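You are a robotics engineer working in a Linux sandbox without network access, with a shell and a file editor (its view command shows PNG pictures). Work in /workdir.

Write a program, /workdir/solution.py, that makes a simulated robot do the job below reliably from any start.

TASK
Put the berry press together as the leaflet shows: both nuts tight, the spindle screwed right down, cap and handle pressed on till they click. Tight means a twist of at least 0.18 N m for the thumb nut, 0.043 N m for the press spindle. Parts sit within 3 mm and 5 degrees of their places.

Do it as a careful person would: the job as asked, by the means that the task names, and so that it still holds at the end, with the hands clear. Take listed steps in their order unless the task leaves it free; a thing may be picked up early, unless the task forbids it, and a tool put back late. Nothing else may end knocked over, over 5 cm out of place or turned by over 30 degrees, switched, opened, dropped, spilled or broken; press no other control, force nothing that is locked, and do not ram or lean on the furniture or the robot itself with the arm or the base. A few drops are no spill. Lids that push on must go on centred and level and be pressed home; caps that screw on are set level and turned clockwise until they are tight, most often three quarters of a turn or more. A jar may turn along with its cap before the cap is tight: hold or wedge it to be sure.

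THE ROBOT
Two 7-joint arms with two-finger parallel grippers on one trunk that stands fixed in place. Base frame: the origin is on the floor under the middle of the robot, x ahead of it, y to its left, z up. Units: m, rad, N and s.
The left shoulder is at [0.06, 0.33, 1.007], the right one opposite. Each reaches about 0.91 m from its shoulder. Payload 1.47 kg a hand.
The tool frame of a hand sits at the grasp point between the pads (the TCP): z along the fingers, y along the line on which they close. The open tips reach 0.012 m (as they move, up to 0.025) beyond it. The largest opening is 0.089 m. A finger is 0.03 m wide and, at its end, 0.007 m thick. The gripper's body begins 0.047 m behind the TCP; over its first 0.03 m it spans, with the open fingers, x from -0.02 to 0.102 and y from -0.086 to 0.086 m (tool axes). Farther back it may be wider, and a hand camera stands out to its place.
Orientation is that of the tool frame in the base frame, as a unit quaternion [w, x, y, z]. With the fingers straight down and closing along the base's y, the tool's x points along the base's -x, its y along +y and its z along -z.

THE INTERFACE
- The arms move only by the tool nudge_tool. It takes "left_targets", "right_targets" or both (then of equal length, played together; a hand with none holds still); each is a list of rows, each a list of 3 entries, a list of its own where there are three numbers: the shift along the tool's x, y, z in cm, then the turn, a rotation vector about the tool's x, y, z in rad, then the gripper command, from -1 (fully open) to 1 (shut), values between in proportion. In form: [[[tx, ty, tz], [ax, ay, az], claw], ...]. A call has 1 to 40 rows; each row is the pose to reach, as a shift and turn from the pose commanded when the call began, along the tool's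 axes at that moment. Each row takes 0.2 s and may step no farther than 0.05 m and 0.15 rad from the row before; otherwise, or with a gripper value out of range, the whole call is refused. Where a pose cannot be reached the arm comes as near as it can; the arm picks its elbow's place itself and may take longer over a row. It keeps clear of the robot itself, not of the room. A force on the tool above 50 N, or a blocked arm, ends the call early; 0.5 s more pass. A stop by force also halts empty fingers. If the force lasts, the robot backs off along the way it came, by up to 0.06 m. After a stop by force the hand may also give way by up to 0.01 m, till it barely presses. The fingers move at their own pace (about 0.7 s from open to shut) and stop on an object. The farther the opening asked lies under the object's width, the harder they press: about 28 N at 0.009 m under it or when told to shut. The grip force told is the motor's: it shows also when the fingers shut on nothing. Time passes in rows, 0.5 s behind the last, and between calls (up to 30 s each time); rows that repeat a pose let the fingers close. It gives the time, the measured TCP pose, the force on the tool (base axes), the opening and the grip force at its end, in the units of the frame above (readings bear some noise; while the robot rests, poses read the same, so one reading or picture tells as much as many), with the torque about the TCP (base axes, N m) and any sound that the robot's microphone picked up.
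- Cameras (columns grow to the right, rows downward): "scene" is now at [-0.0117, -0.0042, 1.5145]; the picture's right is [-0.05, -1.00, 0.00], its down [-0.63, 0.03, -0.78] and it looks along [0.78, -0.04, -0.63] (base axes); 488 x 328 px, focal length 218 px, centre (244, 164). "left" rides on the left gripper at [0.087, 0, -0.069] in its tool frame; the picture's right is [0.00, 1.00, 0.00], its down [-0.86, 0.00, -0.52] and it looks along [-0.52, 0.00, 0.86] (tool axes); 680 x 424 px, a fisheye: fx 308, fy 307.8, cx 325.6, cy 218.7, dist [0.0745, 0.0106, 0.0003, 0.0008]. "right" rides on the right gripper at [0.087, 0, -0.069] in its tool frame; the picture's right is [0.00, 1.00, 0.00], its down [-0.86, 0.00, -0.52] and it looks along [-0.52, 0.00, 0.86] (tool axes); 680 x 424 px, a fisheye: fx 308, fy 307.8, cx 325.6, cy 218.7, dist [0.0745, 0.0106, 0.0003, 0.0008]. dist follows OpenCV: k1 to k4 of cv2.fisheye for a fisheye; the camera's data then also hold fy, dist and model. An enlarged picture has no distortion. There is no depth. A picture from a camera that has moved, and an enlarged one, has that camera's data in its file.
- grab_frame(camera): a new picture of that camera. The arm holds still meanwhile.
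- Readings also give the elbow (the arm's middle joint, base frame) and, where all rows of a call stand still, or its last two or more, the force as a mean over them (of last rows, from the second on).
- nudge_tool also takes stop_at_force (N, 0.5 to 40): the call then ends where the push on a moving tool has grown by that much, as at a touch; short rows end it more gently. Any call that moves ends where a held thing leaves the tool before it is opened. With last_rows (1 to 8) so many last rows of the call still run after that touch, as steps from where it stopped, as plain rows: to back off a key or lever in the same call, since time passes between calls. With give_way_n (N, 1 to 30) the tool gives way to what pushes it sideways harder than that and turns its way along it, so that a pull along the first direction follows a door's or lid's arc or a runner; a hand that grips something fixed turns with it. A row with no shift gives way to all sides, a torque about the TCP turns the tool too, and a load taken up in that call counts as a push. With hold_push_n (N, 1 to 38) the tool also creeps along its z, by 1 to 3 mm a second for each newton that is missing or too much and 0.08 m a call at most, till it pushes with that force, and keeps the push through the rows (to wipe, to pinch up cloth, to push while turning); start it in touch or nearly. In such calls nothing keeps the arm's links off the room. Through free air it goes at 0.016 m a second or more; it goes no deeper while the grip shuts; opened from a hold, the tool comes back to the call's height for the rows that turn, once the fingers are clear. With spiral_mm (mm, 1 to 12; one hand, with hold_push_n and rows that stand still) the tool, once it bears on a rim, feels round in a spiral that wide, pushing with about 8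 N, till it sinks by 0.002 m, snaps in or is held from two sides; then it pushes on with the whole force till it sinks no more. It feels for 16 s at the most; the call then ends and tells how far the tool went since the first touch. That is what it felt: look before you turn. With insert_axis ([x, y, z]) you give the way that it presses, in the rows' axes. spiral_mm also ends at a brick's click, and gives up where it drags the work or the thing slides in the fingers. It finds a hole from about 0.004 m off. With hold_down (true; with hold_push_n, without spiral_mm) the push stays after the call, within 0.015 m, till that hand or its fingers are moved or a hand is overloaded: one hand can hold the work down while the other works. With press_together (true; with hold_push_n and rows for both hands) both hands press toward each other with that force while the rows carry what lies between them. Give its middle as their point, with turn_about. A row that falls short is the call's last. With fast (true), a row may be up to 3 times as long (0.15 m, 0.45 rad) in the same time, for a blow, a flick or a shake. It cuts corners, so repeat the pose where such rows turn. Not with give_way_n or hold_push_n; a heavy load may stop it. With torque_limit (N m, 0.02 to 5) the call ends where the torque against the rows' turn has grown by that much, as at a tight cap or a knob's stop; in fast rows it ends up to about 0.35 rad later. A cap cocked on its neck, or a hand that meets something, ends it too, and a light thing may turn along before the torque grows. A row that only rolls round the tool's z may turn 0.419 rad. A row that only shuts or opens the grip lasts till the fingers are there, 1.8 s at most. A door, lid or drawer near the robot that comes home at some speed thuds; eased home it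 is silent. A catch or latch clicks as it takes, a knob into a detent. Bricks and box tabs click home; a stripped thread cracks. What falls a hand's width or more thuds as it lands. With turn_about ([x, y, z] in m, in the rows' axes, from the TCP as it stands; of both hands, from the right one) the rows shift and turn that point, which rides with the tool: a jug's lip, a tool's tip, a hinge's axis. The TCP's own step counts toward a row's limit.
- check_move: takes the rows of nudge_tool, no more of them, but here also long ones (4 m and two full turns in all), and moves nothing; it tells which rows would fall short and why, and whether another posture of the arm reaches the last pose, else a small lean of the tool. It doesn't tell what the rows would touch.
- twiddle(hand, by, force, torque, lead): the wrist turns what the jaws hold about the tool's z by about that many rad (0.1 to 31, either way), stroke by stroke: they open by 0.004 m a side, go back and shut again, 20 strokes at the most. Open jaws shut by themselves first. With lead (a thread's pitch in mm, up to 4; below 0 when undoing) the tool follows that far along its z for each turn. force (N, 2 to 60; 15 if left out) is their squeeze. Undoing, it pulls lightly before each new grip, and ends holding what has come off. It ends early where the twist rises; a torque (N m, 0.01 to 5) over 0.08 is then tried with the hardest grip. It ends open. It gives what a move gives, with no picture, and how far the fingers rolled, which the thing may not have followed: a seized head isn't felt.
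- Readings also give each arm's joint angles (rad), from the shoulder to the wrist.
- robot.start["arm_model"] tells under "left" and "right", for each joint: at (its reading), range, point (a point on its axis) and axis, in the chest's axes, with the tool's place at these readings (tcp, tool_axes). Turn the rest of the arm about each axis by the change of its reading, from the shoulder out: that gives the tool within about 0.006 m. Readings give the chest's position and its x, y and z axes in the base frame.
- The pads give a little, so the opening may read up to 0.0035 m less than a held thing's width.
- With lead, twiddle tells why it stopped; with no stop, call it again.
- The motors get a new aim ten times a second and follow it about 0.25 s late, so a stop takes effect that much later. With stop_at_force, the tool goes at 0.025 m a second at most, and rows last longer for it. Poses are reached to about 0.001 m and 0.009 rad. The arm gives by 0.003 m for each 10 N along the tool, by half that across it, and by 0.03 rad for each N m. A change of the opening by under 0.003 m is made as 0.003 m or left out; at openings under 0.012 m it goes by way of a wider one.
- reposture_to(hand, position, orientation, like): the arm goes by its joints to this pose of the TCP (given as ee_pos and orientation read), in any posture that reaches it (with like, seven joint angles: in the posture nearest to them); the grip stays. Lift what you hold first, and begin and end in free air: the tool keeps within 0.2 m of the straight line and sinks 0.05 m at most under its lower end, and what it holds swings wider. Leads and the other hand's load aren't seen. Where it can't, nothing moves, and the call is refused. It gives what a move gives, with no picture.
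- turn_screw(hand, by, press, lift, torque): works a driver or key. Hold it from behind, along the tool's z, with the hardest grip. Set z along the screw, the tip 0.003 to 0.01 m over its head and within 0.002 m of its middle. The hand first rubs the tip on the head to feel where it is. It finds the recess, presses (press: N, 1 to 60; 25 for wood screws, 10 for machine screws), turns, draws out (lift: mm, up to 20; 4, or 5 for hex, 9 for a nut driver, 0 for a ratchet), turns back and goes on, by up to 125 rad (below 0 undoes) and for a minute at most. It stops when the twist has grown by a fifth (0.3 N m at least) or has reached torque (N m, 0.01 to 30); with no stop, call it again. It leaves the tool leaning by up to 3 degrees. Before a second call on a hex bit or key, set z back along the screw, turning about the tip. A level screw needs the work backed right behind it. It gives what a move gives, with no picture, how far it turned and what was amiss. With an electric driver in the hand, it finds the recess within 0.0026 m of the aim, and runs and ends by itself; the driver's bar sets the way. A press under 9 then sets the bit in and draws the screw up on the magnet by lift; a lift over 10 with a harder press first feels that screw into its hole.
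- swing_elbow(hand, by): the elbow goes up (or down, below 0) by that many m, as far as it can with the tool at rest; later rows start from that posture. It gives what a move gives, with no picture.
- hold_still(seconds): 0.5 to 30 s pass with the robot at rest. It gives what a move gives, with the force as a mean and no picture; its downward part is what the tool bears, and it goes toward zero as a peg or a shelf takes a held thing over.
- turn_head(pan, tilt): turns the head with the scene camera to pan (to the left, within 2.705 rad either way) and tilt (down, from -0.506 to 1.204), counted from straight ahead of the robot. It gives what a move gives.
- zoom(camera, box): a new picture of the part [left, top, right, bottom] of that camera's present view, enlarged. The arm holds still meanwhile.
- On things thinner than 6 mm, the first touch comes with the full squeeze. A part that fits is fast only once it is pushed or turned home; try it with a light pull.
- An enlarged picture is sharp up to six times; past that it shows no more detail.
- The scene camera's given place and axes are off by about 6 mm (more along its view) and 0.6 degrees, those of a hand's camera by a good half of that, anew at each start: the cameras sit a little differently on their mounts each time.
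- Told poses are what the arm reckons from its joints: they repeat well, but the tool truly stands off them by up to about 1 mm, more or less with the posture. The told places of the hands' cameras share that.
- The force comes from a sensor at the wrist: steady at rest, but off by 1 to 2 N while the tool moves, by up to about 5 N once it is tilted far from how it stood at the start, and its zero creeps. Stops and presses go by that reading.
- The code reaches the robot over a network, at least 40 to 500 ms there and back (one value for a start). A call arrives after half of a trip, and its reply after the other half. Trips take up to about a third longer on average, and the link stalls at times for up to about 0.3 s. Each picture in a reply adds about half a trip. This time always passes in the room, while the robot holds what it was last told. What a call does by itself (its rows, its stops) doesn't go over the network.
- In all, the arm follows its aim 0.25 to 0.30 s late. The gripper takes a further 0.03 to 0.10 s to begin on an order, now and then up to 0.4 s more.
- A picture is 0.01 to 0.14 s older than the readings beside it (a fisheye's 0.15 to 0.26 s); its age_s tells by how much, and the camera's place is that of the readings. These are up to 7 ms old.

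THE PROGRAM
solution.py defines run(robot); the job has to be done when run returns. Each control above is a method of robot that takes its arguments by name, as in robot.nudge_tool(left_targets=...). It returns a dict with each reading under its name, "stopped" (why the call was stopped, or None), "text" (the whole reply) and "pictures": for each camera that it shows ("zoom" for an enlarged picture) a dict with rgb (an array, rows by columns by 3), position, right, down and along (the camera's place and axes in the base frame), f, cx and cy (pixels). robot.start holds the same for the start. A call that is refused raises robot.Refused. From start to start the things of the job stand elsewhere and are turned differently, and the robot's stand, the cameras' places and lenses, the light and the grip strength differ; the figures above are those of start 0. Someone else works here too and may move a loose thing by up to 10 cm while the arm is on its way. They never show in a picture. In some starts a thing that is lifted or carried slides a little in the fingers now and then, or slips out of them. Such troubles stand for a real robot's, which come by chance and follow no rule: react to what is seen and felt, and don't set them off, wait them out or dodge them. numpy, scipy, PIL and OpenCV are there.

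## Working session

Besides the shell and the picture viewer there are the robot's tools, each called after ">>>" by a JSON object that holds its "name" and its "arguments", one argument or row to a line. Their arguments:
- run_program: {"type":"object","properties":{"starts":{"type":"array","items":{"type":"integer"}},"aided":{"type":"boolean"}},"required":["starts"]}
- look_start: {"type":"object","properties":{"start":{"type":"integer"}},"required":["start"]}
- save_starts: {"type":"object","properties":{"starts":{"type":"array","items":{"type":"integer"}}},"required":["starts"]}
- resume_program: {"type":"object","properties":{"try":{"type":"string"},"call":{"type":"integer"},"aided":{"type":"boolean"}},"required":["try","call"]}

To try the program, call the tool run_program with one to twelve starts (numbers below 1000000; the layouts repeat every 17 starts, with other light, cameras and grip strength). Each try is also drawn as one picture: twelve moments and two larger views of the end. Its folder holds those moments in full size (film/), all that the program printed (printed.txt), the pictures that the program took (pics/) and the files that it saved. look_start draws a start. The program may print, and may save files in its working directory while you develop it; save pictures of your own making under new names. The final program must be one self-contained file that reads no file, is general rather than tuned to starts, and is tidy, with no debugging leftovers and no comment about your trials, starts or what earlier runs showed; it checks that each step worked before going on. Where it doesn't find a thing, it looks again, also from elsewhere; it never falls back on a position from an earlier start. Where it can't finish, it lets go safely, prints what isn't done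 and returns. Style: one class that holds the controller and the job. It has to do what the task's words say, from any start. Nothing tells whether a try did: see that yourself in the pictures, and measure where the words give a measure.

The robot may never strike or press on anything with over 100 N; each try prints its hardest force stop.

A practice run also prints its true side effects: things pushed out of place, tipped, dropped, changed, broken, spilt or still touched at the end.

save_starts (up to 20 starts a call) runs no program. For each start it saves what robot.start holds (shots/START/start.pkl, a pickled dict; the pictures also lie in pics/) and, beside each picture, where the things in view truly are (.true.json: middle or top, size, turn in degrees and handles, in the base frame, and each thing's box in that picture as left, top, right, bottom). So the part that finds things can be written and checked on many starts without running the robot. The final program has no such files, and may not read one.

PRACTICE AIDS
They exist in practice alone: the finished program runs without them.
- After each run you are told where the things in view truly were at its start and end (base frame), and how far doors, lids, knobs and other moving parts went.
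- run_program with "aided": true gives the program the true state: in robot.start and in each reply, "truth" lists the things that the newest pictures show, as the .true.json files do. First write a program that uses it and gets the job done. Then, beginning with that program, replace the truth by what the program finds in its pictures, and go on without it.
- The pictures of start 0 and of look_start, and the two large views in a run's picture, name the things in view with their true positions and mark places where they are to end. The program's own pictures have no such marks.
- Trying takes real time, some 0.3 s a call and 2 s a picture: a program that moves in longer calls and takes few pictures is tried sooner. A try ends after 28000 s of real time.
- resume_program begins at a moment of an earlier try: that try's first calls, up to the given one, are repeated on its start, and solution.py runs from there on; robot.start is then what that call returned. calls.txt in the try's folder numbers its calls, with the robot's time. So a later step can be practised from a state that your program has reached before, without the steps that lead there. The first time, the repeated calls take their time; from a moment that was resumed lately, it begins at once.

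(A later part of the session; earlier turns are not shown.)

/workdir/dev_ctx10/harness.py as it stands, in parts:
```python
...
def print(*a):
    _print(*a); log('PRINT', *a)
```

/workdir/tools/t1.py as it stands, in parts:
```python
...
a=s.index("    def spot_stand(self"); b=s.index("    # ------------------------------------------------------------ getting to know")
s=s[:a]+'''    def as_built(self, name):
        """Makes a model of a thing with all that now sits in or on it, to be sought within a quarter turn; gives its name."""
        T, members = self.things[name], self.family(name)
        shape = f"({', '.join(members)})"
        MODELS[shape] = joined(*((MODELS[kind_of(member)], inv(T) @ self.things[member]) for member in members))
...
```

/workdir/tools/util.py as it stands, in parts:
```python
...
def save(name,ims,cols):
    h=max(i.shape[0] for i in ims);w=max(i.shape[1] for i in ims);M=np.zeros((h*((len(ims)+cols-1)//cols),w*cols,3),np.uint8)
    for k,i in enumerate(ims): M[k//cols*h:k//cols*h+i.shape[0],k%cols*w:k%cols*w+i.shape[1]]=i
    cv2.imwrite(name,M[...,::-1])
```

>>> {"name": "run_program", "arguments": {
  "starts": [135,136,137,138,139,140,141,142,143,144,145,146]
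}}

```text
start 135: the program ran to its end; ended at 1278 s after 407 calls; force stops 0; side effects: none; picture: runs/044_start135/film.png
truly, at the start (base frame, m): press pan middle [0.591, -0.028, 0.851], turned -84.0 degrees; spout sieve middle [0.751, -0.154, 0.76], turned -46.0 degrees; oak stave middle [0.628, 0.314, 0.793], turned -96.0 degrees; oak stave middle [0.622, 0.262, 0.793], turned -96.0 degrees; oak stave middle [0.617, 0.21, 0.793], turned -96.0 degrees; oak stave middle [0.611, 0.159, 0.793], turned -96.0 degrees; oak stave middle [0.688, 0.307, 0.793], turned -96.0 degrees; oak stave middle [0.682, 0.256, 0.793], turned -96.0 degrees; oak stave middle [0.677, 0.204, 0.793], turned -96.0 degrees; oak stave middle [0.671, 0.152, 0.793], turned -96.0 degrees; basket hoop middle [0.476, 0.228, 0.754], turned -148.0 degrees; press ram middle [0.456, 0.421, 0.791], turned 153.0 degrees; press yoke middle [0.693, -0.291, 0.753], turned -87.0 degrees; thrust cap middle [0.419, -0.232, 0.746], turned -144.0 degrees; thumb nut middle [0.589, -0.352, 0.748], turned 4.0 degrees; thumb nut middle [0.454, -0.392, 0.748], turned -31.0 degrees
truly, at the end (base frame, m): press pan middle [0.534, -0.01, 0.851], turned -84.0 degrees; spout sieve middle [0.449, -0.018, 0.804], turned -26.0 degrees; oak stave middle [0.532, -0.062, 0.839], turned 163.0 degrees; oak stave middle [0.564, 0.044, 0.839], turned -17.0 degrees; oak stave middle [0.596, 0.017, 0.839], turned -62.0 degrees; oak stave middle [0.521, 0.039, 0.839], turned 28.0 degrees; oak stave middle [0.495, 0.007, 0.839], turned 73.0 degrees; oak stave middle [0.574, -0.058, 0.839], turned 28.0 degrees; oak stave middle [0.6, -0.024, 0.839], turned 73.0 degrees; oak stave middle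 [0.5, -0.035, 0.839], turned 118.0 degrees; basket hoop middle [0.548, -0.008, 0.887], turned -171.0 degrees; press ram middle [0.549, -0.01, 0.863], turned 99.0 degrees; press yoke middle [0.548, -0.009, 0.943], turned -84.0 degrees; thrust cap middle [0.549, -0.01, 0.912], turned -123.0 degrees; thumb nut middle [0.538, 0.09, 0.958], turned 24.0 degrees; thumb nut middle [0.558, -0.109, 0.958], turned 30.0 degrees
The berry press is together.

start 136: the program ran to its end; ended at 1484 s after 550 calls; force stops 0; side effects: none; picture: runs/044_start136/film.png
truly, at the start (base frame, m): press pan middle [0.664, 0.081, 0.851], turned -89.0 degrees; spout sieve middle [0.461, 0.048, 0.76], turned -172.0 degrees; oak stave middle [0.665, 0.437, 0.793], turned -84.0 degrees; oak stave middle [0.671, 0.386, 0.793], turned -84.0 degrees; oak stave middle [0.677, 0.334, 0.793], turned -84.0 degrees; oak stave middle [0.682, 0.282, 0.793], turned -84.0 degrees; oak stave middle [0.725, 0.444, 0.793], turned -84.0 degrees; oak stave middle [0.731, 0.392, 0.793], turned -84.0 degrees; oak stave middle [0.736, 0.341, 0.793], turned -84.0 degrees; oak stave middle [0.742, 0.289, 0.793], turned -84.0 degrees; basket hoop middle [0.527, 0.323, 0.754], turned 83.0 degrees; press ram middle [0.58, 0.571, 0.791], turned 131.0 degrees; press yoke middle [0.785, -0.21, 0.753], turned 178.0 degrees; thrust cap middle [0.534, -0.166, 0.746], turned -107.0 degrees; thumb nut middle [0.617, -0.248, 0.748], turned -50.0 degrees; thumb nut middle [0.8, -0.286, 0.748], turned 149.0 degrees
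truly, at the end (base frame, m): press pan middle [0.541, 0.039, 0.851], turned -89.0 degrees; spout sieve middle [0.456, 0.037, 0.804], turned -167.0 degrees; oak stave middle [0.535, -0.012, 0.839], turned 158.0 degrees; oak stave middle [0.605, 0.061, 0.839], turned -67.0 degrees; oak stave middle [0.504, 0.059, 0.839], turned -112.0 degrees; oak stave middle [0.577, -0.011, 0.839], turned -156.0 degrees; oak stave middle [0.533, 0.089, 0.839], turned 24.0 degrees; oak stave middle [0.606, 0.019, 0.839], turned 69.0 degrees; oak stave middle [0.505, 0.017, 0.839], turned 113.0 degrees; basket hoop middle [0.556, 0.038, 0.887], turned 67.0 degrees; press ram middle [0.556, 0.038, 0.863], turned 72.0 degrees; press yoke middle [0.555, 0.039, 0.943], turned 91.0 degrees; thrust cap middle [0.556, 0.038, 0.912], turned -91.0 degrees; thumb nut middle [0.553, 0.139, 0.958], turned -38.0 degrees; thumb nut middle [0.557, -0.061, 0.958], turned 141.0 degrees; press spindle middle [0.555, 0.039, 0.955], turned -124.0 degrees
Trouble: the fingers did not close on the sieve
Trouble: the stave 1 slipped out of the fingers
Trouble: the yoke did not go into its place
The berry press is together.

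start 137: the program ran to its end; ended at 1156 s after 389 calls; force stops 0; side effects: none; picture: runs/044_start137/film.png
truly, at the start (base frame, m): press pan middle [0.606, -0.024, 0.851], turned -82.0 degrees; spout sieve middle [0.783, -0.235, 0.76], turned 136.0 degrees; oak stave middle [0.638, 0.322, 0.793], turned -72.0 degrees; oak stave middle [0.654, 0.272, 0.793], turned -72.0 degrees; oak stave middle [0.67, 0.223, 0.793], turned -72.0 degrees; oak stave middle [0.685, 0.173, 0.793], turned -72.0 degrees; oak stave middle [0.695, 0.34, 0.793], turned -72.0 degrees; oak stave middle [0.711, 0.291, 0.793], turned -72.0 degrees; oak stave middle [0.727, 0.241, 0.793], turned -72.0 degrees; oak stave middle [0.743, 0.192, 0.793], turned -72.0 degrees; basket hoop middle [0.508, 0.205, 0.754], turned -85.0 degrees; press ram middle [0.53, 0.469, 0.791], turned -126.0 degrees; press yoke middle [0.685, -0.3, 0.753], turned -90.0 degrees; thrust cap middle [0.431, -0.325, 0.746], turned 106.0 degrees; thumb nut middle [0.521, -0.414, 0.748], turned 98.0 degrees; thumb nut middle [0.561, -0.335, 0.748], turned -101.0 degrees
truly, at the end (base frame, m): press pan middle [0.558, -0.015, 0.851], turned -82.0 degrees; spout sieve middle [0.473, -0.026, 0.804], turned 175.0 degrees; oak stave middle [0.586, 0.04, 0.839], turned -15.0 degrees; oak stave middle [0.557, -0.066, 0.839], turned -15.0 degrees; oak stave middle [0.619, 0.015, 0.839], turned -60.0 degrees; oak stave middle [0.519, 0.002, 0.839], turned -105.0 degrees; oak stave middle [0.544, 0.035, 0.839], turned 30.0 degrees; oak stave middle [0.599, -0.061, 0.839], turned 30.0 degrees; oak stave middle [0.625, -0.027, 0.839], turned 76.0 degrees; oak stave middle [0.524, -0.04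, 0.839], turned 120.0 degrees; basket hoop middle [0.573, -0.013, 0.887], turned -92.0 degrees; press ram middle [0.573, -0.013, 0.863], turned -178.0 degrees; press yoke middle [0.572, -0.013, 0.943], turned -83.0 degrees; thrust cap middle [0.573, -0.013, 0.912], turned 144.0 degrees; thumb nut middle [0.585, -0.112, 0.958], turned 139.0 degrees; thumb nut middle [0.559, 0.086, 0.958], turned -89.0 degrees
Trouble: the spindle is not where it was seen
The berry press is together.

start 138: the program ran to its end; ended at 1199 s after 408 calls; force stops 0; side effects: none; picture: runs/044_start138/film.png
truly, at the start (base frame, m): press pan middle [0.637, 0.038, 0.851], turned -86.0 degrees; spout sieve middle [0.392, 0.125, 0.76], turned 73.0 degrees; oak stave middle [0.668, 0.414, 0.793], turned -101.0 degrees; oak stave middle [0.658, 0.363, 0.793], turned -101.0 degrees; oak stave middle [0.649, 0.312, 0.793], turned -101.0 degrees; oak stave middle [0.639, 0.261, 0.793], turned -101.0 degrees; oak stave middle [0.727, 0.403, 0.793], turned -101.0 degrees; oak stave middle [0.717, 0.352, 0.793], turned -101.0 degrees; oak stave middle [0.708, 0.301, 0.793], turned -101.0 degrees; oak stave middle [0.698, 0.25, 0.793], turned -101.0 degrees; basket hoop middle [0.457, 0.261, 0.754], turned -172.0 degrees; press ram middle [0.432, 0.403, 0.791], turned 0.0 degrees; press yoke middle [0.726, -0.221, 0.753], turned -96.0 degrees; thrust cap middle [0.495, -0.23, 0.746], turned -134.0 degrees; thumb nut middle [0.656, -0.287, 0.748], turned -54.0 degrees; thumb nut middle [0.599, -0.341, 0.748], turned -164.0 degrees
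truly, at the end (base frame, m): press pan middle [0.531, 0.072, 0.851], turned -86.0 degrees; spout sieve middle [0.446, 0.066, 0.804], turned 86.0 degrees; oak stave middle [0.594, 0.097, 0.839], turned 116.0 degrees; oak stave middle [0.528, 0.02, 0.839], turned 162.0 degrees; oak stave middle [0.563, 0.125, 0.839], turned 161.0 degrees; oak stave middle [0.495, 0.048, 0.839], turned -64.0 degrees; oak stave middle [0.597, 0.055, 0.839], turned -108.0 degrees; oak stave middle [0.493, 0.09, 0.839], turned 72.0 degrees; oak stave middle [0.569, 0.024, 0.839], turned -153.0 degrees; basket hoop middle [0.545, 0.073, 0.887], turned 161.0 degrees; press ram middle [0.545, 0.073, 0.863], turned -41.0 degrees; press yoke middle [0.545, 0.073, 0.943], turned -86.0 degrees; thrust cap middle [0.545, 0.073, 0.912], turned -115.0 degrees; thumb nut middle [0.552, -0.027, 0.958], turned -33.0 degrees; thumb nut middle [0.538, 0.172, 0.958], turned -150.0 degrees; press spindle middle [0.545, 0.073, 0.955], turned -127.0 degrees
Trouble: the fingers did not close on the sieve
The berry press is together.

start 139: the program ran to its end; ended at 1275 s after 432 calls; force stops 0; side effects: none; picture: runs/044_start139/film.png
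truly, at the start (base frame, m): press pan middle [0.569, 0.091, 0.851], turned -98.0 degrees; spout sieve middle [0.722, 0.126, 0.76], turned 44.0 degrees; oak stave middle [0.632, 0.427, 0.793], turned -92.0 degrees; oak stave middle [0.63, 0.375, 0.793], turned -92.0 degrees; oak stave middle [0.628, 0.323, 0.793], turned -92.0 degrees; oak stave middle [0.626, 0.272, 0.793], turned -92.0 degrees; oak stave middle [0.692, 0.425, 0.793], turned -92.0 degrees; oak stave middle [0.69, 0.373, 0.793], turned -92.0 degrees; oak stave middle [0.688, 0.321, 0.793], turned -92.0 degrees; oak stave middle [0.686, 0.269, 0.793], turned -92.0 degrees; basket hoop middle [0.452, 0.333, 0.754], turned 8.0 degrees; press ram middle [0.516, 0.517, 0.791], turned -104.0 degrees; press yoke middle [0.745, -0.287, 0.753], turned -69.0 degrees; thrust cap middle [0.396, -0.03, 0.746], turned -15.0 degrees; thumb nut middle [0.594, -0.198, 0.748], turned -91.0 degrees; thumb nut middle [0.625, -0.299, 0.748], turned -148.0 degrees
truly, at the end (base frame, m): press pan middle [0.532, 0.079, 0.851], turned -98.0 degrees; spout sieve middle [0.447, 0.091, 0.804], turned 20.0 degrees; oak stave middle [0.559, 0.023, 0.839], turned -166.0 degrees; oak stave middle [0.532, 0.13, 0.839], turned -166.0 degrees; oak stave middle [0.517, 0.03, 0.839], turned 149.0 degrees; oak stave middle [0.574, 0.123, 0.839], turned -31.0 degrees; oak stave middle [0.492, 0.064, 0.839], turned -76.0 degrees; oak stave middle [0.498, 0.104, 0.839], turned 59.0 degrees; oak stave middle [0.599, 0.09, 0.839], turned 104.0 degrees; oak stave middle [0.592, 0.048, 0.839], turned 59.0 degrees; basket hoop middle [0.547, 0.077, 0.887], turned -16.0 degrees; press ram middle [0.546, 0.076, 0.863], turned -142.0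 degrees; press yoke middle [0.546, 0.077, 0.943], turned 82.0 degrees; thrust cap middle [0.546, 0.076, 0.912], turned 7.0 degrees; thumb nut middle [0.531, -0.022, 0.958], turned -109.0 degrees; thumb nut middle [0.56, 0.176, 0.958], turned -171.0 degrees
Trouble: the fingers did not close on the handle
The berry press is together.

start 140: the program ran to its end; ended at 1133 s after 403 calls; force stops 0; side effects: none; picture: runs/044_start140/film.png
truly, at the start (base frame, m): press pan middle [0.58, 0.037, 0.851], turned -2.0 degrees; spout sieve middle [0.8, -0.37, 0.76], turned 168.0 degrees; oak stave middle [0.634, 0.417, 0.793], turned -75.0 degrees; oak stave middle [0.648, 0.367, 0.793], turned -75.0 degrees; oak stave middle [0.661, 0.316, 0.793], turned -75.0 degrees; oak stave middle [0.675, 0.266, 0.793], turned -75.0 degrees; oak stave middle [0.692, 0.432, 0.793], turned -75.0 degrees; oak stave middle [0.706, 0.382, 0.793], turned -75.0 degrees; oak stave middle [0.719, 0.332, 0.793], turned -75.0 degrees; oak stave middle [0.733, 0.282, 0.793], turned -75.0 degrees; basket hoop middle [0.496, 0.296, 0.754], turned 74.0 degrees; press ram middle [0.505, 0.482, 0.791], turned 15.0 degrees; press yoke middle [0.878, -0.299, 0.753], turned -12.0 degrees; thrust cap middle [0.446, -0.181, 0.746], turned -73.0 degrees; thumb nut middle [0.741, -0.211, 0.748], turned 126.0 degrees; thumb nut middle [0.655, -0.279, 0.748], turned 172.0 degrees
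truly, at the end (base frame, m): press pan middle [0.534, -0.028, 0.851], turned -2.0 degrees; spout sieve middle [0.531, -0.114, 0.804], turned -149.0 degrees; oak stave middle [0.512, -0.064, 0.839], turned -24.0 degrees; oak stave middle [0.483, -0.034, 0.839], turned -69.0 degrees; oak stave middle [0.586, 0.004, 0.839], turned -70.0 degrees; oak stave middle [0.516, 0.037, 0.839], turned 20.0 degrees; oak stave middle [0.485, 0.009, 0.839], turned -115.0 degrees; oak stave middle [0.584, -0.038, 0.839], turned -114.0 degrees; oak stave middle [0.553, -0.066, 0.839], turned -160.0 degrees; oak stave middle [0.558, 0.035, 0.839], turned -25.0 degrees; basket hoop middle [0.536, -0.015, 0.887], turned 42.0 degrees; press ram middle [0.535, -0.015, 0.863], turned -31.0 degrees; press yoke middle [0.534, -0.015, 0.943], turned -3.0 degrees; thrust cap middle [0.535, -0.015, 0.912], turned -45.0 degrees; thumb nut middle [0.435, -0.01, 0.958], turned 163.0 degrees; thumb nut middle [0.634, -0.019, 0.958], turned 171.0 degrees
The berry press is together.

start 141: the program ran to its end; ended at 1107 s after 382 calls; force stops 0; side effects: none; picture: runs/044_start141/film.png
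truly, at the start (base frame, m): press pan middle [0.653, -0.038, 0.851], turned -80.0 degrees; spout sieve middle [0.81, -0.369, 0.76], turned 79.0 degrees; oak stave middle [0.674, 0.336, 0.793], turned -68.0 degrees; oak stave middle [0.693, 0.288, 0.793], turned -68.0 degrees; oak stave middle [0.713, 0.24, 0.793], turned -68.0 degrees; oak stave middle [0.732, 0.192, 0.793], turned -68.0 degrees; oak stave middle [0.73, 0.359, 0.793], turned -68.0 degrees; oak stave middle [0.749, 0.31, 0.793], turned -68.0 degrees; oak stave middle [0.769, 0.262, 0.793], turned -68.0 degrees; oak stave middle [0.788, 0.214, 0.793], turned -68.0 degrees; basket hoop middle [0.541, 0.234, 0.754], turned 89.0 degrees; press ram middle [0.531, 0.428, 0.791], turned 113.0 degrees; press yoke middle [0.746, -0.337, 0.753], turned -93.0 degrees; thrust cap middle [0.546, -0.336, 0.746], turned -148.0 degrees; thumb nut middle [0.671, -0.332, 0.748], turned 170.0 degrees; thumb nut middle [0.683, -0.428, 0.748], turned 90.0 degrees
truly, at the end (base frame, m): press pan middle [0.554, -0.017, 0.851], turned -80.0 degrees; spout sieve middle [0.469, -0.032, 0.804], turned 118.0 degrees; oak stave middle [0.58, 0.039, 0.839], turned -12.0 degrees; oak stave middle [0.555, -0.068, 0.839], turned -12.0 degrees; oak stave middle [0.614, 0.015, 0.839], turned -58.0 degrees; oak stave middle [0.514, -0.002, 0.839], turned -102.0 degrees; oak stave middle [0.538, 0.032, 0.839], turned 33.0 degrees; oak stave middle [0.597, -0.061, 0.839], turned 33.0 degrees; oak stave middle [0.521, -0.044, 0.839], turned -58.0 degrees; oak stave middle [0.621, -0.027, 0.839], turned -103.0 degrees; basket hoop middle [0.568, -0.015, 0.887], turned 55.0 degrees; press ram middle [0.567, -0.016, 0.863],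 turned 66.0 degrees; press yoke middle [0.568, -0.014, 0.943], turned -80.0 degrees; thrust cap middle [0.567, -0.016, 0.912], turned -120.0 degrees; thumb nut middle [0.585, -0.113, 0.958], turned -159.0 degrees; thumb nut middle [0.551, 0.084, 0.958], turned 156.0 degrees
The berry press is together.

start 142: the program ran to its end; ended at 1129 s after 359 calls; force stops 0; side effects: none; picture: runs/044_start142/film.png
truly, at the start (base frame, m): press pan middle [0.547, -0.034, 0.851], turned 2.0 degrees; spout sieve middle [0.751, -0.306, 0.76], turned 178.0 degrees; oak stave middle [0.603, 0.342, 0.793], turned -76.0 degrees; oak stave middle [0.615, 0.291, 0.793], turned -76.0 degrees; oak stave middle [0.628, 0.241, 0.793], turned -76.0 degrees; oak stave middle [0.64, 0.19, 0.793], turned -76.0 degrees; oak stave middle [0.661, 0.356, 0.793], turned -76.0 degrees; oak stave middle [0.674, 0.306, 0.793], turned -76.0 degrees; oak stave middle [0.686, 0.255, 0.793], turned -76.0 degrees; oak stave middle [0.699, 0.205, 0.793], turned -76.0 degrees; basket hoop middle [0.464, 0.164, 0.754], turned -176.0 degrees; press ram middle [0.47, 0.421, 0.791], turned -39.0 degrees; press yoke middle [0.718, -0.381, 0.753], turned 7.0 degrees; thrust cap middle [0.439, -0.299, 0.746], turned 32.0 degrees; thumb nut middle [0.668, -0.276, 0.748], turned -83.0 degrees; thumb nut middle [0.414, -0.39, 0.748], turned 140.0 degrees
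truly, at the end (base frame, m): press pan middle [0.542, -0.052, 0.851], turned 3.0 degrees; spout sieve middle [0.546, -0.138, 0.804], turned -165.0 degrees; oak stave middle [0.522, -0.09, 0.839], turned -20.0 degrees; oak stave middle [0.491, -0.061, 0.839], turned -65.0 degrees; oak stave middle [0.591, -0.015, 0.839], turned -64.0 degrees; oak stave middle [0.517, 0.011, 0.839], turned 26.0 degrees; oak stave middle [0.489, -0.019, 0.839], turned -110.0 degrees; oak stave middle [0.593, -0.057, 0.839], turned -109.0 degrees; oak stave middle [0.564, -0.088, 0.839], turned -155.0 degrees; oak stave middle [0.56, 0.013, 0.839], turned -20.0 degrees; basket hoop middle [0.541, -0.039, 0.887], turned 172.0 degrees; press ram middle [0.542, -0.039, 0.863], turned -96.0 degrees; press yoke middle [0.541, -0.038, 0.943], turned 2.0 degrees; thrust cap middle [0.542, -0.039, 0.912], turned 65.0 degrees; thumb nut middle [0.441, -0.043, 0.958], turned -13.0 degrees; thumb nut middle [0.641, -0.034, 0.958], turned 109.0 degrees
The berry press is together.

start 143: the program ran to its end; ended at 1249 s after 376 calls; force stops 0; side effects: none; picture: runs/044_start143/film.png
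truly, at the start (base frame, m): press pan middle [0.56, -0.051, 0.851], turned -85.0 degrees; spout sieve middle [0.405, -0.101, 0.76], turned -54.0 degrees; oak stave middle [0.6, 0.28, 0.793], turned -88.0 degrees; oak stave middle [0.602, 0.228, 0.793], turned -88.0 degrees; oak stave middle [0.604, 0.176, 0.793], turned -88.0 degrees; oak stave middle [0.606, 0.124, 0.793], turned -88.0 degrees; oak stave middle [0.66, 0.283, 0.793], turned -88.0 degrees; oak stave middle [0.662, 0.231, 0.793], turned -88.0 degrees; oak stave middle [0.664, 0.179, 0.793], turned -88.0 degrees; oak stave middle [0.666, 0.127, 0.793], turned -88.0 degrees; basket hoop middle [0.452, 0.274, 0.754], turned 20.0 degrees; press ram middle [0.637, 0.412, 0.791], turned -105.0 degrees; press yoke middle [0.733, -0.383, 0.753], turned -3.0 degrees; thrust cap middle [0.397, -0.318, 0.746], turned 172.0 degrees; thumb nut middle [0.453, -0.248, 0.748], turned -139.0 degrees; thumb nut middle [0.515, -0.351, 0.748], turned 41.0 degrees
truly, at the end (base frame, m): press pan middle [0.533, -0.041, 0.851], turned -85.0 degrees; spout sieve middle [0.447, -0.049, 0.804], turned -50.0 degrees; oak stave middle [0.563, 0.012, 0.839], turned -18.0 degrees; oak stave middle [0.53, -0.093, 0.839], turned -18.0 degrees; oak stave middle [0.595, -0.015, 0.839], turned -63.0 degrees; oak stave middle [0.521, 0.008, 0.839], turned 27.0 degrees; oak stave middle [0.494, -0.024, 0.839], turned -108.0 degrees; oak stave middle [0.571, -0.089, 0.839], turned 27.0 degrees; oak stave middle [0.599, -0.057, 0.839], turned 72.0 degrees; oak stave middle [0.498, -0.066, 0.839], turned 117.0 degrees; basket hoop middle [0.547, -0.041, 0.887], turned -22.0 degrees; press ram middle [0.547, -0.041, 0.863],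 turned -153.0 degrees; press yoke middle [0.547, -0.04, 0.943], turned 95.0 degrees; thrust cap middle [0.547, -0.041, 0.912], turned -154.0 degrees; thumb nut middle [0.538, 0.059, 0.958], turned -154.0 degrees; thumb nut middle [0.555, -0.14, 0.958], turned 85.0 degrees
The berry press is together.

start 144: the program ran to its end; ended at 1177 s after 398 calls; force stops 0; side effects: none; picture: runs/044_start144/film.png
truly, at the start (base frame, m): press pan middle [0.535, -0.068, 0.851], turned -90.0 degrees; spout sieve middle [0.683, -0.007, 0.76], turned -4.0 degrees; oak stave middle [0.638, 0.285, 0.793], turned -91.0 degrees; oak stave middle [0.636, 0.233, 0.793], turned -91.0 degrees; oak stave middle [0.635, 0.181, 0.793], turned -91.0 degrees; oak stave middle [0.634, 0.129, 0.793], turned -91.0 degrees; oak stave middle [0.698, 0.284, 0.793], turned -91.0 degrees; oak stave middle [0.696, 0.232, 0.793], turned -91.0 degrees; oak stave middle [0.695, 0.18, 0.793], turned -91.0 degrees; oak stave middle [0.694, 0.128, 0.793], turned -91.0 degrees; basket hoop middle [0.471, 0.15, 0.754], turned -85.0 degrees; press ram middle [0.476, 0.389, 0.791], turned -162.0 degrees; press yoke middle [0.742, -0.454, 0.753], turned 96.0 degrees; thrust cap middle [0.49, -0.291, 0.746], turned 41.0 degrees; thumb nut middle [0.58, -0.342, 0.748], turned 131.0 degrees; thumb nut middle [0.591, -0.464, 0.748], turned -13.0 degrees
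truly, at the end (base frame, m): press pan middle [0.518, -0.059, 0.851], turned -89.0 degrees; spout sieve middle [0.432, -0.061, 0.804], turned -18.0 degrees; oak stave middle [0.552, -0.008, 0.839], turned -22.0 degrees; oak stave middle [0.511, -0.11, 0.839], turned -22.0 degrees; oak stave middle [0.582, -0.037, 0.839], turned -67.0 degrees; oak stave middle [0.51, -0.009, 0.839], turned 23.0 degrees; oak stave middle [0.481, -0.039, 0.839], turned -112.0 degrees; oak stave middle [0.553, -0.109, 0.839], turned 23.0 degrees; oak stave middle [0.582, -0.08, 0.839], turned 68.0 degrees; oak stave middle [0.481, -0.08, 0.839], turned 113.0 degrees; basket hoop middle [0.533, -0.06, 0.887], turned -100.0 degrees; press ram middle [0.533, -0.059, 0.863], turned 146.0 degrees; press yoke middle [0.533, -0.059, 0.943], turned -90.0 degrees; thrust cap middle [0.533, -0.059, 0.912], turned 72.0 degrees; thumb nut middle [0.531, 0.041, 0.958], turned 105.0 degrees; thumb nut middle [0.533, -0.159, 0.958], turned 18.0 degrees
Trouble: the ram slipped out of the fingers
The berry press is together.

start 145: the program ran to its end; ended at 1332 s after 434 calls; force stops 0; side effects: none; picture: runs/044_start145/film.png
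truly, at the start (base frame, m): press pan middle [0.584, 0.063, 0.851], turned 176.0 degrees; spout sieve middle [0.759, -0.178, 0.76], turned 159.0 degrees; oak stave middle [0.611, 0.425, 0.793], turned -97.0 degrees; oak stave middle [0.605, 0.374, 0.793], turned -97.0 degrees; oak stave middle [0.598, 0.322, 0.793], turned -97.0 degrees; oak stave middle [0.591, 0.27, 0.793], turned -97.0 degrees; oak stave middle [0.671, 0.417, 0.793], turned -97.0 degrees; oak stave middle [0.664, 0.366, 0.793], turned -97.0 degrees; oak stave middle [0.658, 0.314, 0.793], turned -97.0 degrees; oak stave middle [0.651, 0.263, 0.793], turned -97.0 degrees; basket hoop middle [0.47, 0.319, 0.754], turned 2.0 degrees; press ram middle [0.456, 0.497, 0.791], turned -43.0 degrees; press yoke middle [0.684, -0.226, 0.753], turned -97.0 degrees; thrust cap middle [0.406, -0.153, 0.746], turned -144.0 degrees; thumb nut middle [0.573, -0.248, 0.748], turned -102.0 degrees; thumb nut middle [0.67, -0.406, 0.748], turned 131.0 degrees
truly, at the end (base frame, m): press pan middle [0.543, 0.085, 0.851], turned 177.0 degrees; spout sieve middle [0.548, 0.172, 0.804], turned 96.0 degrees; oak stave middle [0.594, 0.09, 0.839], turned 110.0 degrees; oak stave middle [0.523, 0.123, 0.839], turned -160.0 degrees; oak stave middle [0.491, 0.053, 0.839], turned 110.0 degrees; oak stave middle [0.519, 0.022, 0.839], turned 155.0 degrees; oak stave middle [0.566, 0.121, 0.839], turned 155.0 degrees; oak stave middle [0.56, 0.02, 0.839], turned 20.0 degrees; oak stave middle [0.592, 0.048, 0.839], turned 65.0 degrees; oak stave middle [0.493, 0.095, 0.839], turned 65.0 degrees; basket hoop middle [0.542, 0.071, 0.887], turned -13.0 degrees; press ram middle [0.543, 0.07, 0.863], turned -106.0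 degrees; press yoke middle [0.542, 0.072, 0.943], turned 177.0 degrees; thrust cap middle [0.543, 0.07, 0.912], turned -116.0 degrees; thumb nut middle [0.442, 0.077, 0.958], turned -92.0 degrees; thumb nut middle [0.642, 0.066, 0.958], turned 153.0 degrees
Trouble: the spindle slipped out of the fingers
The berry press is together.

start 146: the program ran to its end; ended at 1352 s after 472 calls; force stops 0; side effects: none; picture: runs/044_start146/film.png
truly, at the start (base frame, m): press pan middle [0.626, 0.09, 0.851], turned -3.0 degrees; spout sieve middle [0.664, -0.363, 0.76], turned -104.0 degrees; oak stave middle [0.584, 0.443, 0.793], turned -103.0 degrees; oak stave middle [0.572, 0.392, 0.793], turned -103.0 degrees; oak stave middle [0.56, 0.342, 0.793], turned -103.0 degrees; oak stave middle [0.548, 0.291, 0.793], turned -103.0 degrees; oak stave middle [0.643, 0.429, 0.793], turned -103.0 degrees; oak stave middle [0.63, 0.378, 0.793], turned -103.0 degrees; oak stave middle [0.618, 0.328, 0.793], turned -103.0 degrees; oak stave middle [0.606, 0.277, 0.793], turned -103.0 degrees; basket hoop middle [0.419, 0.128, 0.754], turned -89.0 degrees; press ram middle [0.433, 0.315, 0.791], turned -47.0 degrees; press yoke middle [0.832, -0.251, 0.753], turned 11.0 degrees; thrust cap middle [0.458, -0.157, 0.746], turned -57.0 degrees; thumb nut middle [0.621, -0.215, 0.748], turned -48.0 degrees; thumb nut middle [0.569, -0.374, 0.748], turned -170.0 degrees
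truly, at the end (base frame, m): press pan middle [0.545, 0.05, 0.851], turned -3.0 degrees; spout sieve middle [0.541, -0.036, 0.804], turned -77.0 degrees; oak stave middle [0.598, 0.082, 0.839], turned 109.0 degrees; oak stave middle [0.527, 0.115, 0.839], turned -161.0 degrees; oak stave middle [0.494, 0.045, 0.839], turned 109.0 degrees; oak stave middle [0.522, 0.014, 0.839], turned 154.0 degrees; oak stave middle [0.569, 0.114, 0.839], turned 154.0 degrees; oak stave middle [0.564, 0.012, 0.839], turned 19.0 degrees; oak stave middle [0.595, 0.04, 0.839], turned 65.0 degrees; oak stave middle [0.496, 0.088, 0.839], turned 64.0 degrees; basket hoop middle [0.547, 0.063, 0.887], turned -88.0 degrees; press ram middle [0.545, 0.064, 0.863], turned -81.0 degrees; press yoke middle [0.546, 0.063, 0.943], turned -3.0 degrees; thrust cap middle [0.545, 0.064, 0.912], turned -45.0 degrees; thumb nut middle [0.446, 0.069, 0.958], turned -19.0 degrees; thumb nut middle [0.646, 0.058, 0.958], turned -92.0 degrees
Trouble: the nut 2 slipped out of the fingers
The berry press is together.
```

```bash
cd /workdir; cat > /tmp/a.py <<'E'
import glob,cv2,numpy as np
ims=[]
for s in range(135,147):
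    f=sorted(glob.glob(f'/workdir/runs/044_start{s}/pics/*_zoom.png'))[-1]
    im=cv2.imread(f); im=cv2.resize((255*(im/255.)**(1/1.3)).astype(np.uint8),(300,300),interpolation=cv2.INTER_AREA)
    cv2.putText(im,str(s),(6,26),0,0.8,(0,255,255),2); ims.append(im)
cv2.imwrite('/workdir/v/a.png',np.vstack([np.hstack(ims[i:i+4]) for i in (0,4,8)]))
for s in 136,138: print(len(glob.glob(f'/workdir/runs/044_start{s}/pics/*_zoom.png')))
E
tools/py /tmp/a.py; cmp solution.py final_candidate_c.txt && cmp solution.py runs/044_start146/solution.py && echo same; for s in $(seq 135 146); do echo -n "$s: $(grep -c twiddle runs/044_start$s/calls.txt) twiddles; "; done
```

```text
125
92
same
135: 8 twiddles; 136: 8 twiddles; 137: 8 twiddles; 138: 8 twiddles; 139: 8 twiddles; 140: 8 twiddles; 141: 8 twiddles; 142: 8 twiddles; 143: 8 twiddles; 144: 8 twiddles; 145: 8 twiddles; 146: 8 twiddles; 
```

View /workdir/v/a.png

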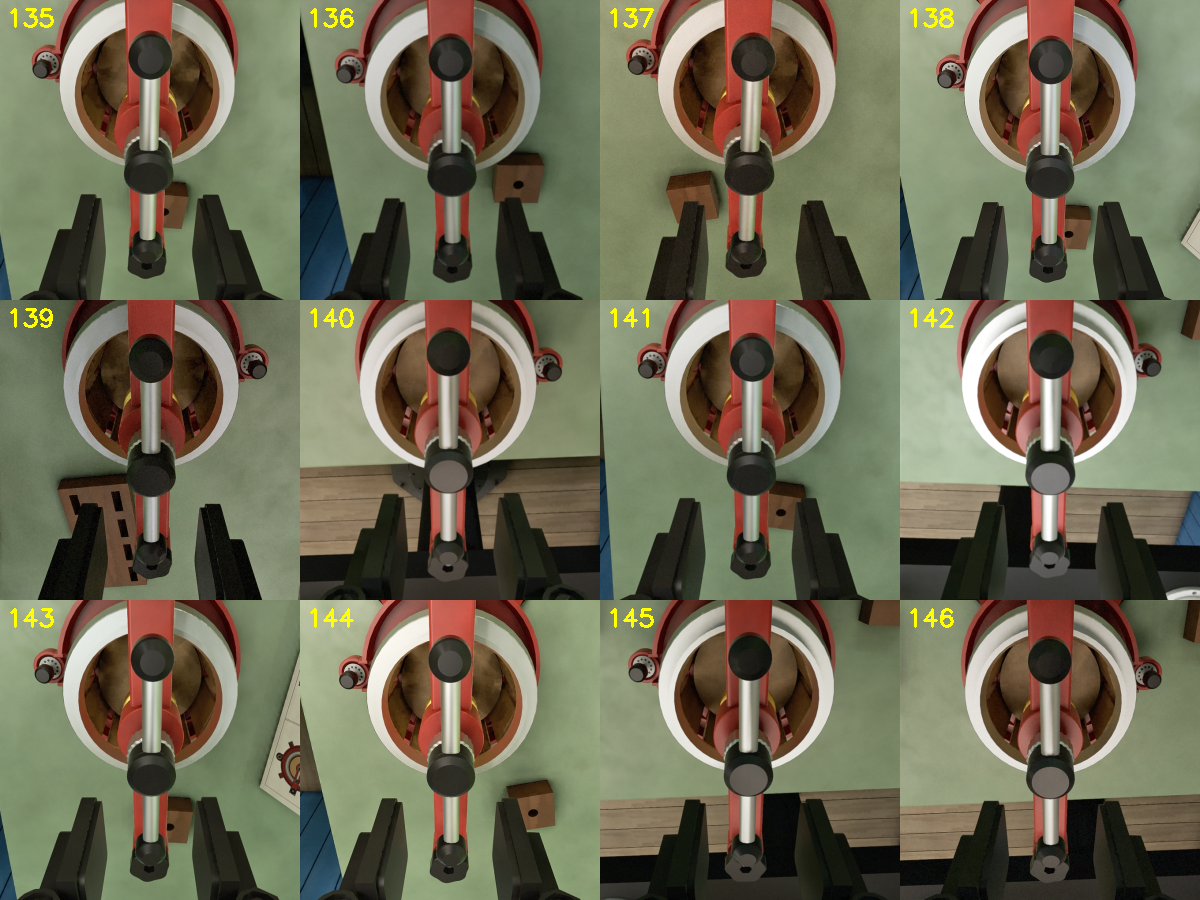

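```bash
cd /workdir && cmp solution.py final_candidate_c.txt && echo same && wc -l solution.py && ls runs | tail -15 && cat runs/044_start136/printed.txt | head -80 && ls runs/044_start136/pics | head -300 | tr '\n' ' '
```

```text
same
2053 solution.py
043_start132
043_start133
043_start134
044_start135
044_start136
044_start137
044_start138
044_start139
044_start140
044_start141
044_start142
044_start143
044_start144
044_start145
044_start146
Trouble: the fingers did not close on the sieve
Trouble: the stave 1 slipped out of the fingers
Trouble: the yoke did not go into its place
The berry press is together.
000_left.json 000_left.png 000_right.json 000_right.png 000_scene.json 000_scene.png 006_zoom.json 006_zoom.png 008_zoom.json 008_zoom.png 012_zoom.json 012_zoom.png 014_zoom.json 014_zoom.png 021_zoom.json 021_zoom.png 023_zoom.json 023_zoom.png 026_zoom.json 026_zoom.png 028_zoom.json 028_zoom.png 038_zoom.json 038_zoom.png 040_zoom.json 040_zoom.png 043_zoom.json 043_zoom.png 045_zoom.json 045_zoom.png 049_zoom.json 049_zoom.png 060_zoom.json 060_zoom.png 062_zoom.json 062_zoom.png 065_zoom.json 065_zoom.png 068_zoom.json 068_zoom.png 070_zoom.json 070_zoom.png 073_zoom.json 073_zoom.png 076_zoom.json 076_zoom.png 078_zoom.json 078_zoom.png 080_zoom.json 080_zoom.png 084_zoom.json 084_zoom.png 091_zoom.json 091_zoom.png 099_zoom.json 099_zoom.png 119_zoom.json 119_zoom.png 122_zoom.json 122_zoom.png 129_zoom.json 129_zoom.png 130_zoom.json 130_zoom.png 137_zoom.json 137_zoom.png 141_zoom.json 141_zoom.png 148_zoom.json 148_zoom.png 149_zoom.json 149_zoom.png 155_zoom.json 155_zoom.png 159_zoom.json 159_zoom.png 165_zoom.json 165_zoom.png 166_zoom.json 166_zoom.png 172_zoom.json 172_zoom.png 175_zoom.json 175_zoom.png 182_zoom.json 182_zoom.png 183_zoom.json 183_zoom.png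 188_zoom.json 188_zoom.png 191_zoom.json 191_zoom.png 199_zoom.json 199_zoom.png 201_zoom.json 201_zoom.png 203_zoom.json 203_zoom.png 206_zoom.json 206_zoom.png 208_zoom.json 208_zoom.png 210_zoom.json 210_zoom.png 214_zoom.json 214_zoom.png 220_zoom.json 220_zoom.png 221_zoom.json 221_zoom.png 226_zoom.json 226_zoom.png 230_zoom.json 230_zoom.png 236_zoom.json 236_zoom.png 237_zoom.json 237_zoom.png 242_zoom.json 242_zoom.png 246_zoom.json 246_zoom.png 252_zoom.json 252_zoom.png 253_zoom.json 253_zoom.png 258_zoom.json 258_zoom.png 262_zoom.json 262_zoom.png 268_zoom.json 268_zoom.png 269_zoom.json 269_zoom.png 274_zoom.json 274_zoom.png 278_zoom.json 278_zoom.png 284_zoom.json 284_zoom.png 285_zoom.json 285_zoom.png 290_zoom.json 290_zoom.png 294_zoom.json 294_zoom.png 300_zoom.json 300_zoom.png 301_zoom.json 301_zoom.png 306_zoom.json 306_zoom.png 309_zoom.json 309_zoom.png 316_zoom.json 316_zoom.png 317_zoom.json 317_zoom.png 323_zoom.json 323_zoom.png 326_zoom.json 326_zoom.png 333_zoom.json 333_zoom.png 334_zoom.json 334_zoom.png 339_zoom.json 339_zoom.png 355_zoom.json 355_zoom.png 361_zoom.json 361_zoom.png 362_zoom.json 362_zoom.png 368_zoom.json 368_zoom.png 369_zoom.json 369_zoom.png 375_zoom.json 375_zoom.png 376_zoom.json 376_zoom.png 383_zoom.json 383_zoom.png 384_zoom.json 384_zoom.png 391_zoom.json 391_zoom.png 399_zoom.json 399_zoom.png 406_zoom.json 406_zoom.png 407_zoom.json 407_zoom.png 412_zoom.json 412_zoom.png 416_zoom.json 416_zoom.png 423_zoom.json 423_zoom.png 430_zoom.json 430_zoom.png 437_zoom.json 437_zoom.png 438_zoom.json 438_zoom.png 455_zoom.json 455_zoom.png 462_zoom.json 462_zoom.png 470_zoom.json 470_zoom.png 476_zoom.json 476_zoom.png 477_zoom.json 477_zoom.png 495_zoom.json 495_zoom.png 502_zoom.json 502_zoom.png 508_zoom.json 508_zoom.png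 510_zoom.json 510_zoom.png 512_zoom.json 512_zoom.png 515_zoom.json 515_zoom.png 522_zoom.json 522_zoom.png 528_zoom.json 528_zoom.png 530_zoom.json 530_zoom.png 532_zoom.json 532_zoom.png 535_zoom.json 535_zoom.png 541_zoom.json 541_zoom.png 542_zoom.json 542_zoom.png 552_zoom.json 552_zoom.png 568_zoom.json 568_zoom.png 575_zoom.json 575_zoom.png 576_zoom.json 576_zoom.png 583_zoom.json 583_zoom.png 584_zoom.json 584_zoom.png 590_zoom.json 590_zoom.png 
```

```bash
cd /workdir && cat runs/044_start138/printed.txt | head -80; ls runs/044_start138; ls runs/044_start138/film; ls runs/044_start138/pics | grep png | tr '\n' ' '
```

```text
Trouble: the fingers did not close on the sieve
The berry press is together.
calls.txt
film
film.png
pics
printed.txt
solution.py
00_0s.png
01_43s.png
02_76s.png
03_123s.png
04_170s.png
05_251s.png
06_318s.png
07_396s.png
08_492s.png
09_735s.png
10_951s.png
11_1199s.png
000_left.png 000_right.png 000_scene.png 006_zoom.png 008_zoom.png 012_zoom.png 014_zoom.png 021_zoom.png 023_zoom.png 026_zoom.png 028_zoom.png 037_zoom.png 039_zoom.png 042_zoom.png 044_zoom.png 047_zoom.png 067_zoom.png 071_zoom.png 080_zoom.png 083_zoom.png 085_zoom.png 088_zoom.png 090_zoom.png 092_zoom.png 095_zoom.png 097_zoom.png 099_zoom.png 103_zoom.png 110_zoom.png 111_zoom.png 116_zoom.png 120_zoom.png 126_zoom.png 128_zoom.png 133_zoom.png 136_zoom.png 143_zoom.png 144_zoom.png 150_zoom.png 153_zoom.png 160_zoom.png 161_zoom.png 167_zoom.png 170_zoom.png 177_zoom.png 178_zoom.png 183_zoom.png 187_zoom.png 193_zoom.png 194_zoom.png 200_zoom.png 203_zoom.png 210_zoom.png 211_zoom.png 216_zoom.png 219_zoom.png 226_zoom.png 227_zoom.png 232_zoom.png 235_zoom.png 242_zoom.png 243_zoom.png 248_zoom.png 251_zoom.png 258_zoom.png 259_zoom.png 264_zoom.png 267_zoom.png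 275_zoom.png 276_zoom.png 282_zoom.png 288_zoom.png 294_zoom.png 295_zoom.png 300_zoom.png 317_zoom.png 323_zoom.png 324_zoom.png 330_zoom.png 333_zoom.png 339_zoom.png 340_zoom.png 359_zoom.png 365_zoom.png 373_zoom.png 381_zoom.png 382_zoom.png 399_zoom.png 406_zoom.png 407_zoom.png 415_zoom.png 431_zoom.png 438_zoom.png 439_zoom.png 444_zoom.png 
```

```bash
cd /workdir && cat > /tmp/sheet.py <<'EOF'
import sys
from PIL import Image, ImageDraw
run=sys.argv[1]; out=sys.argv[2]; ids=sys.argv[3:]
W,H=400,300
n=len(ids); cols=4; rows=(n+cols-1)//cols
sh=Image.new('RGB',(W*cols,H*rows))
for i,k in enumerate(ids):
    im=Image.open(f'runs/{run}/pics/{k}_zoom.png').convert('RGB')
    im.thumbnail((W,H))
    d=ImageDraw.Draw(im); d.text((4,4),k,fill=(255,0,0))
    sh.paste(im,((i%cols)*W,(i//cols)*H))
sh.save(out)
EOF
python3 /tmp/sheet.py 044_start136 /tmp/s136.png 326 333 334 339 355 361 362 368 369 375 376 383 384 391 399 406
python3 /tmp/sheet.py 044_start138 /tmp/s138.png 235 242 243 248 251 258 259 264 267 275 276 282 288 294 295 300
```

```text
(no output)
```

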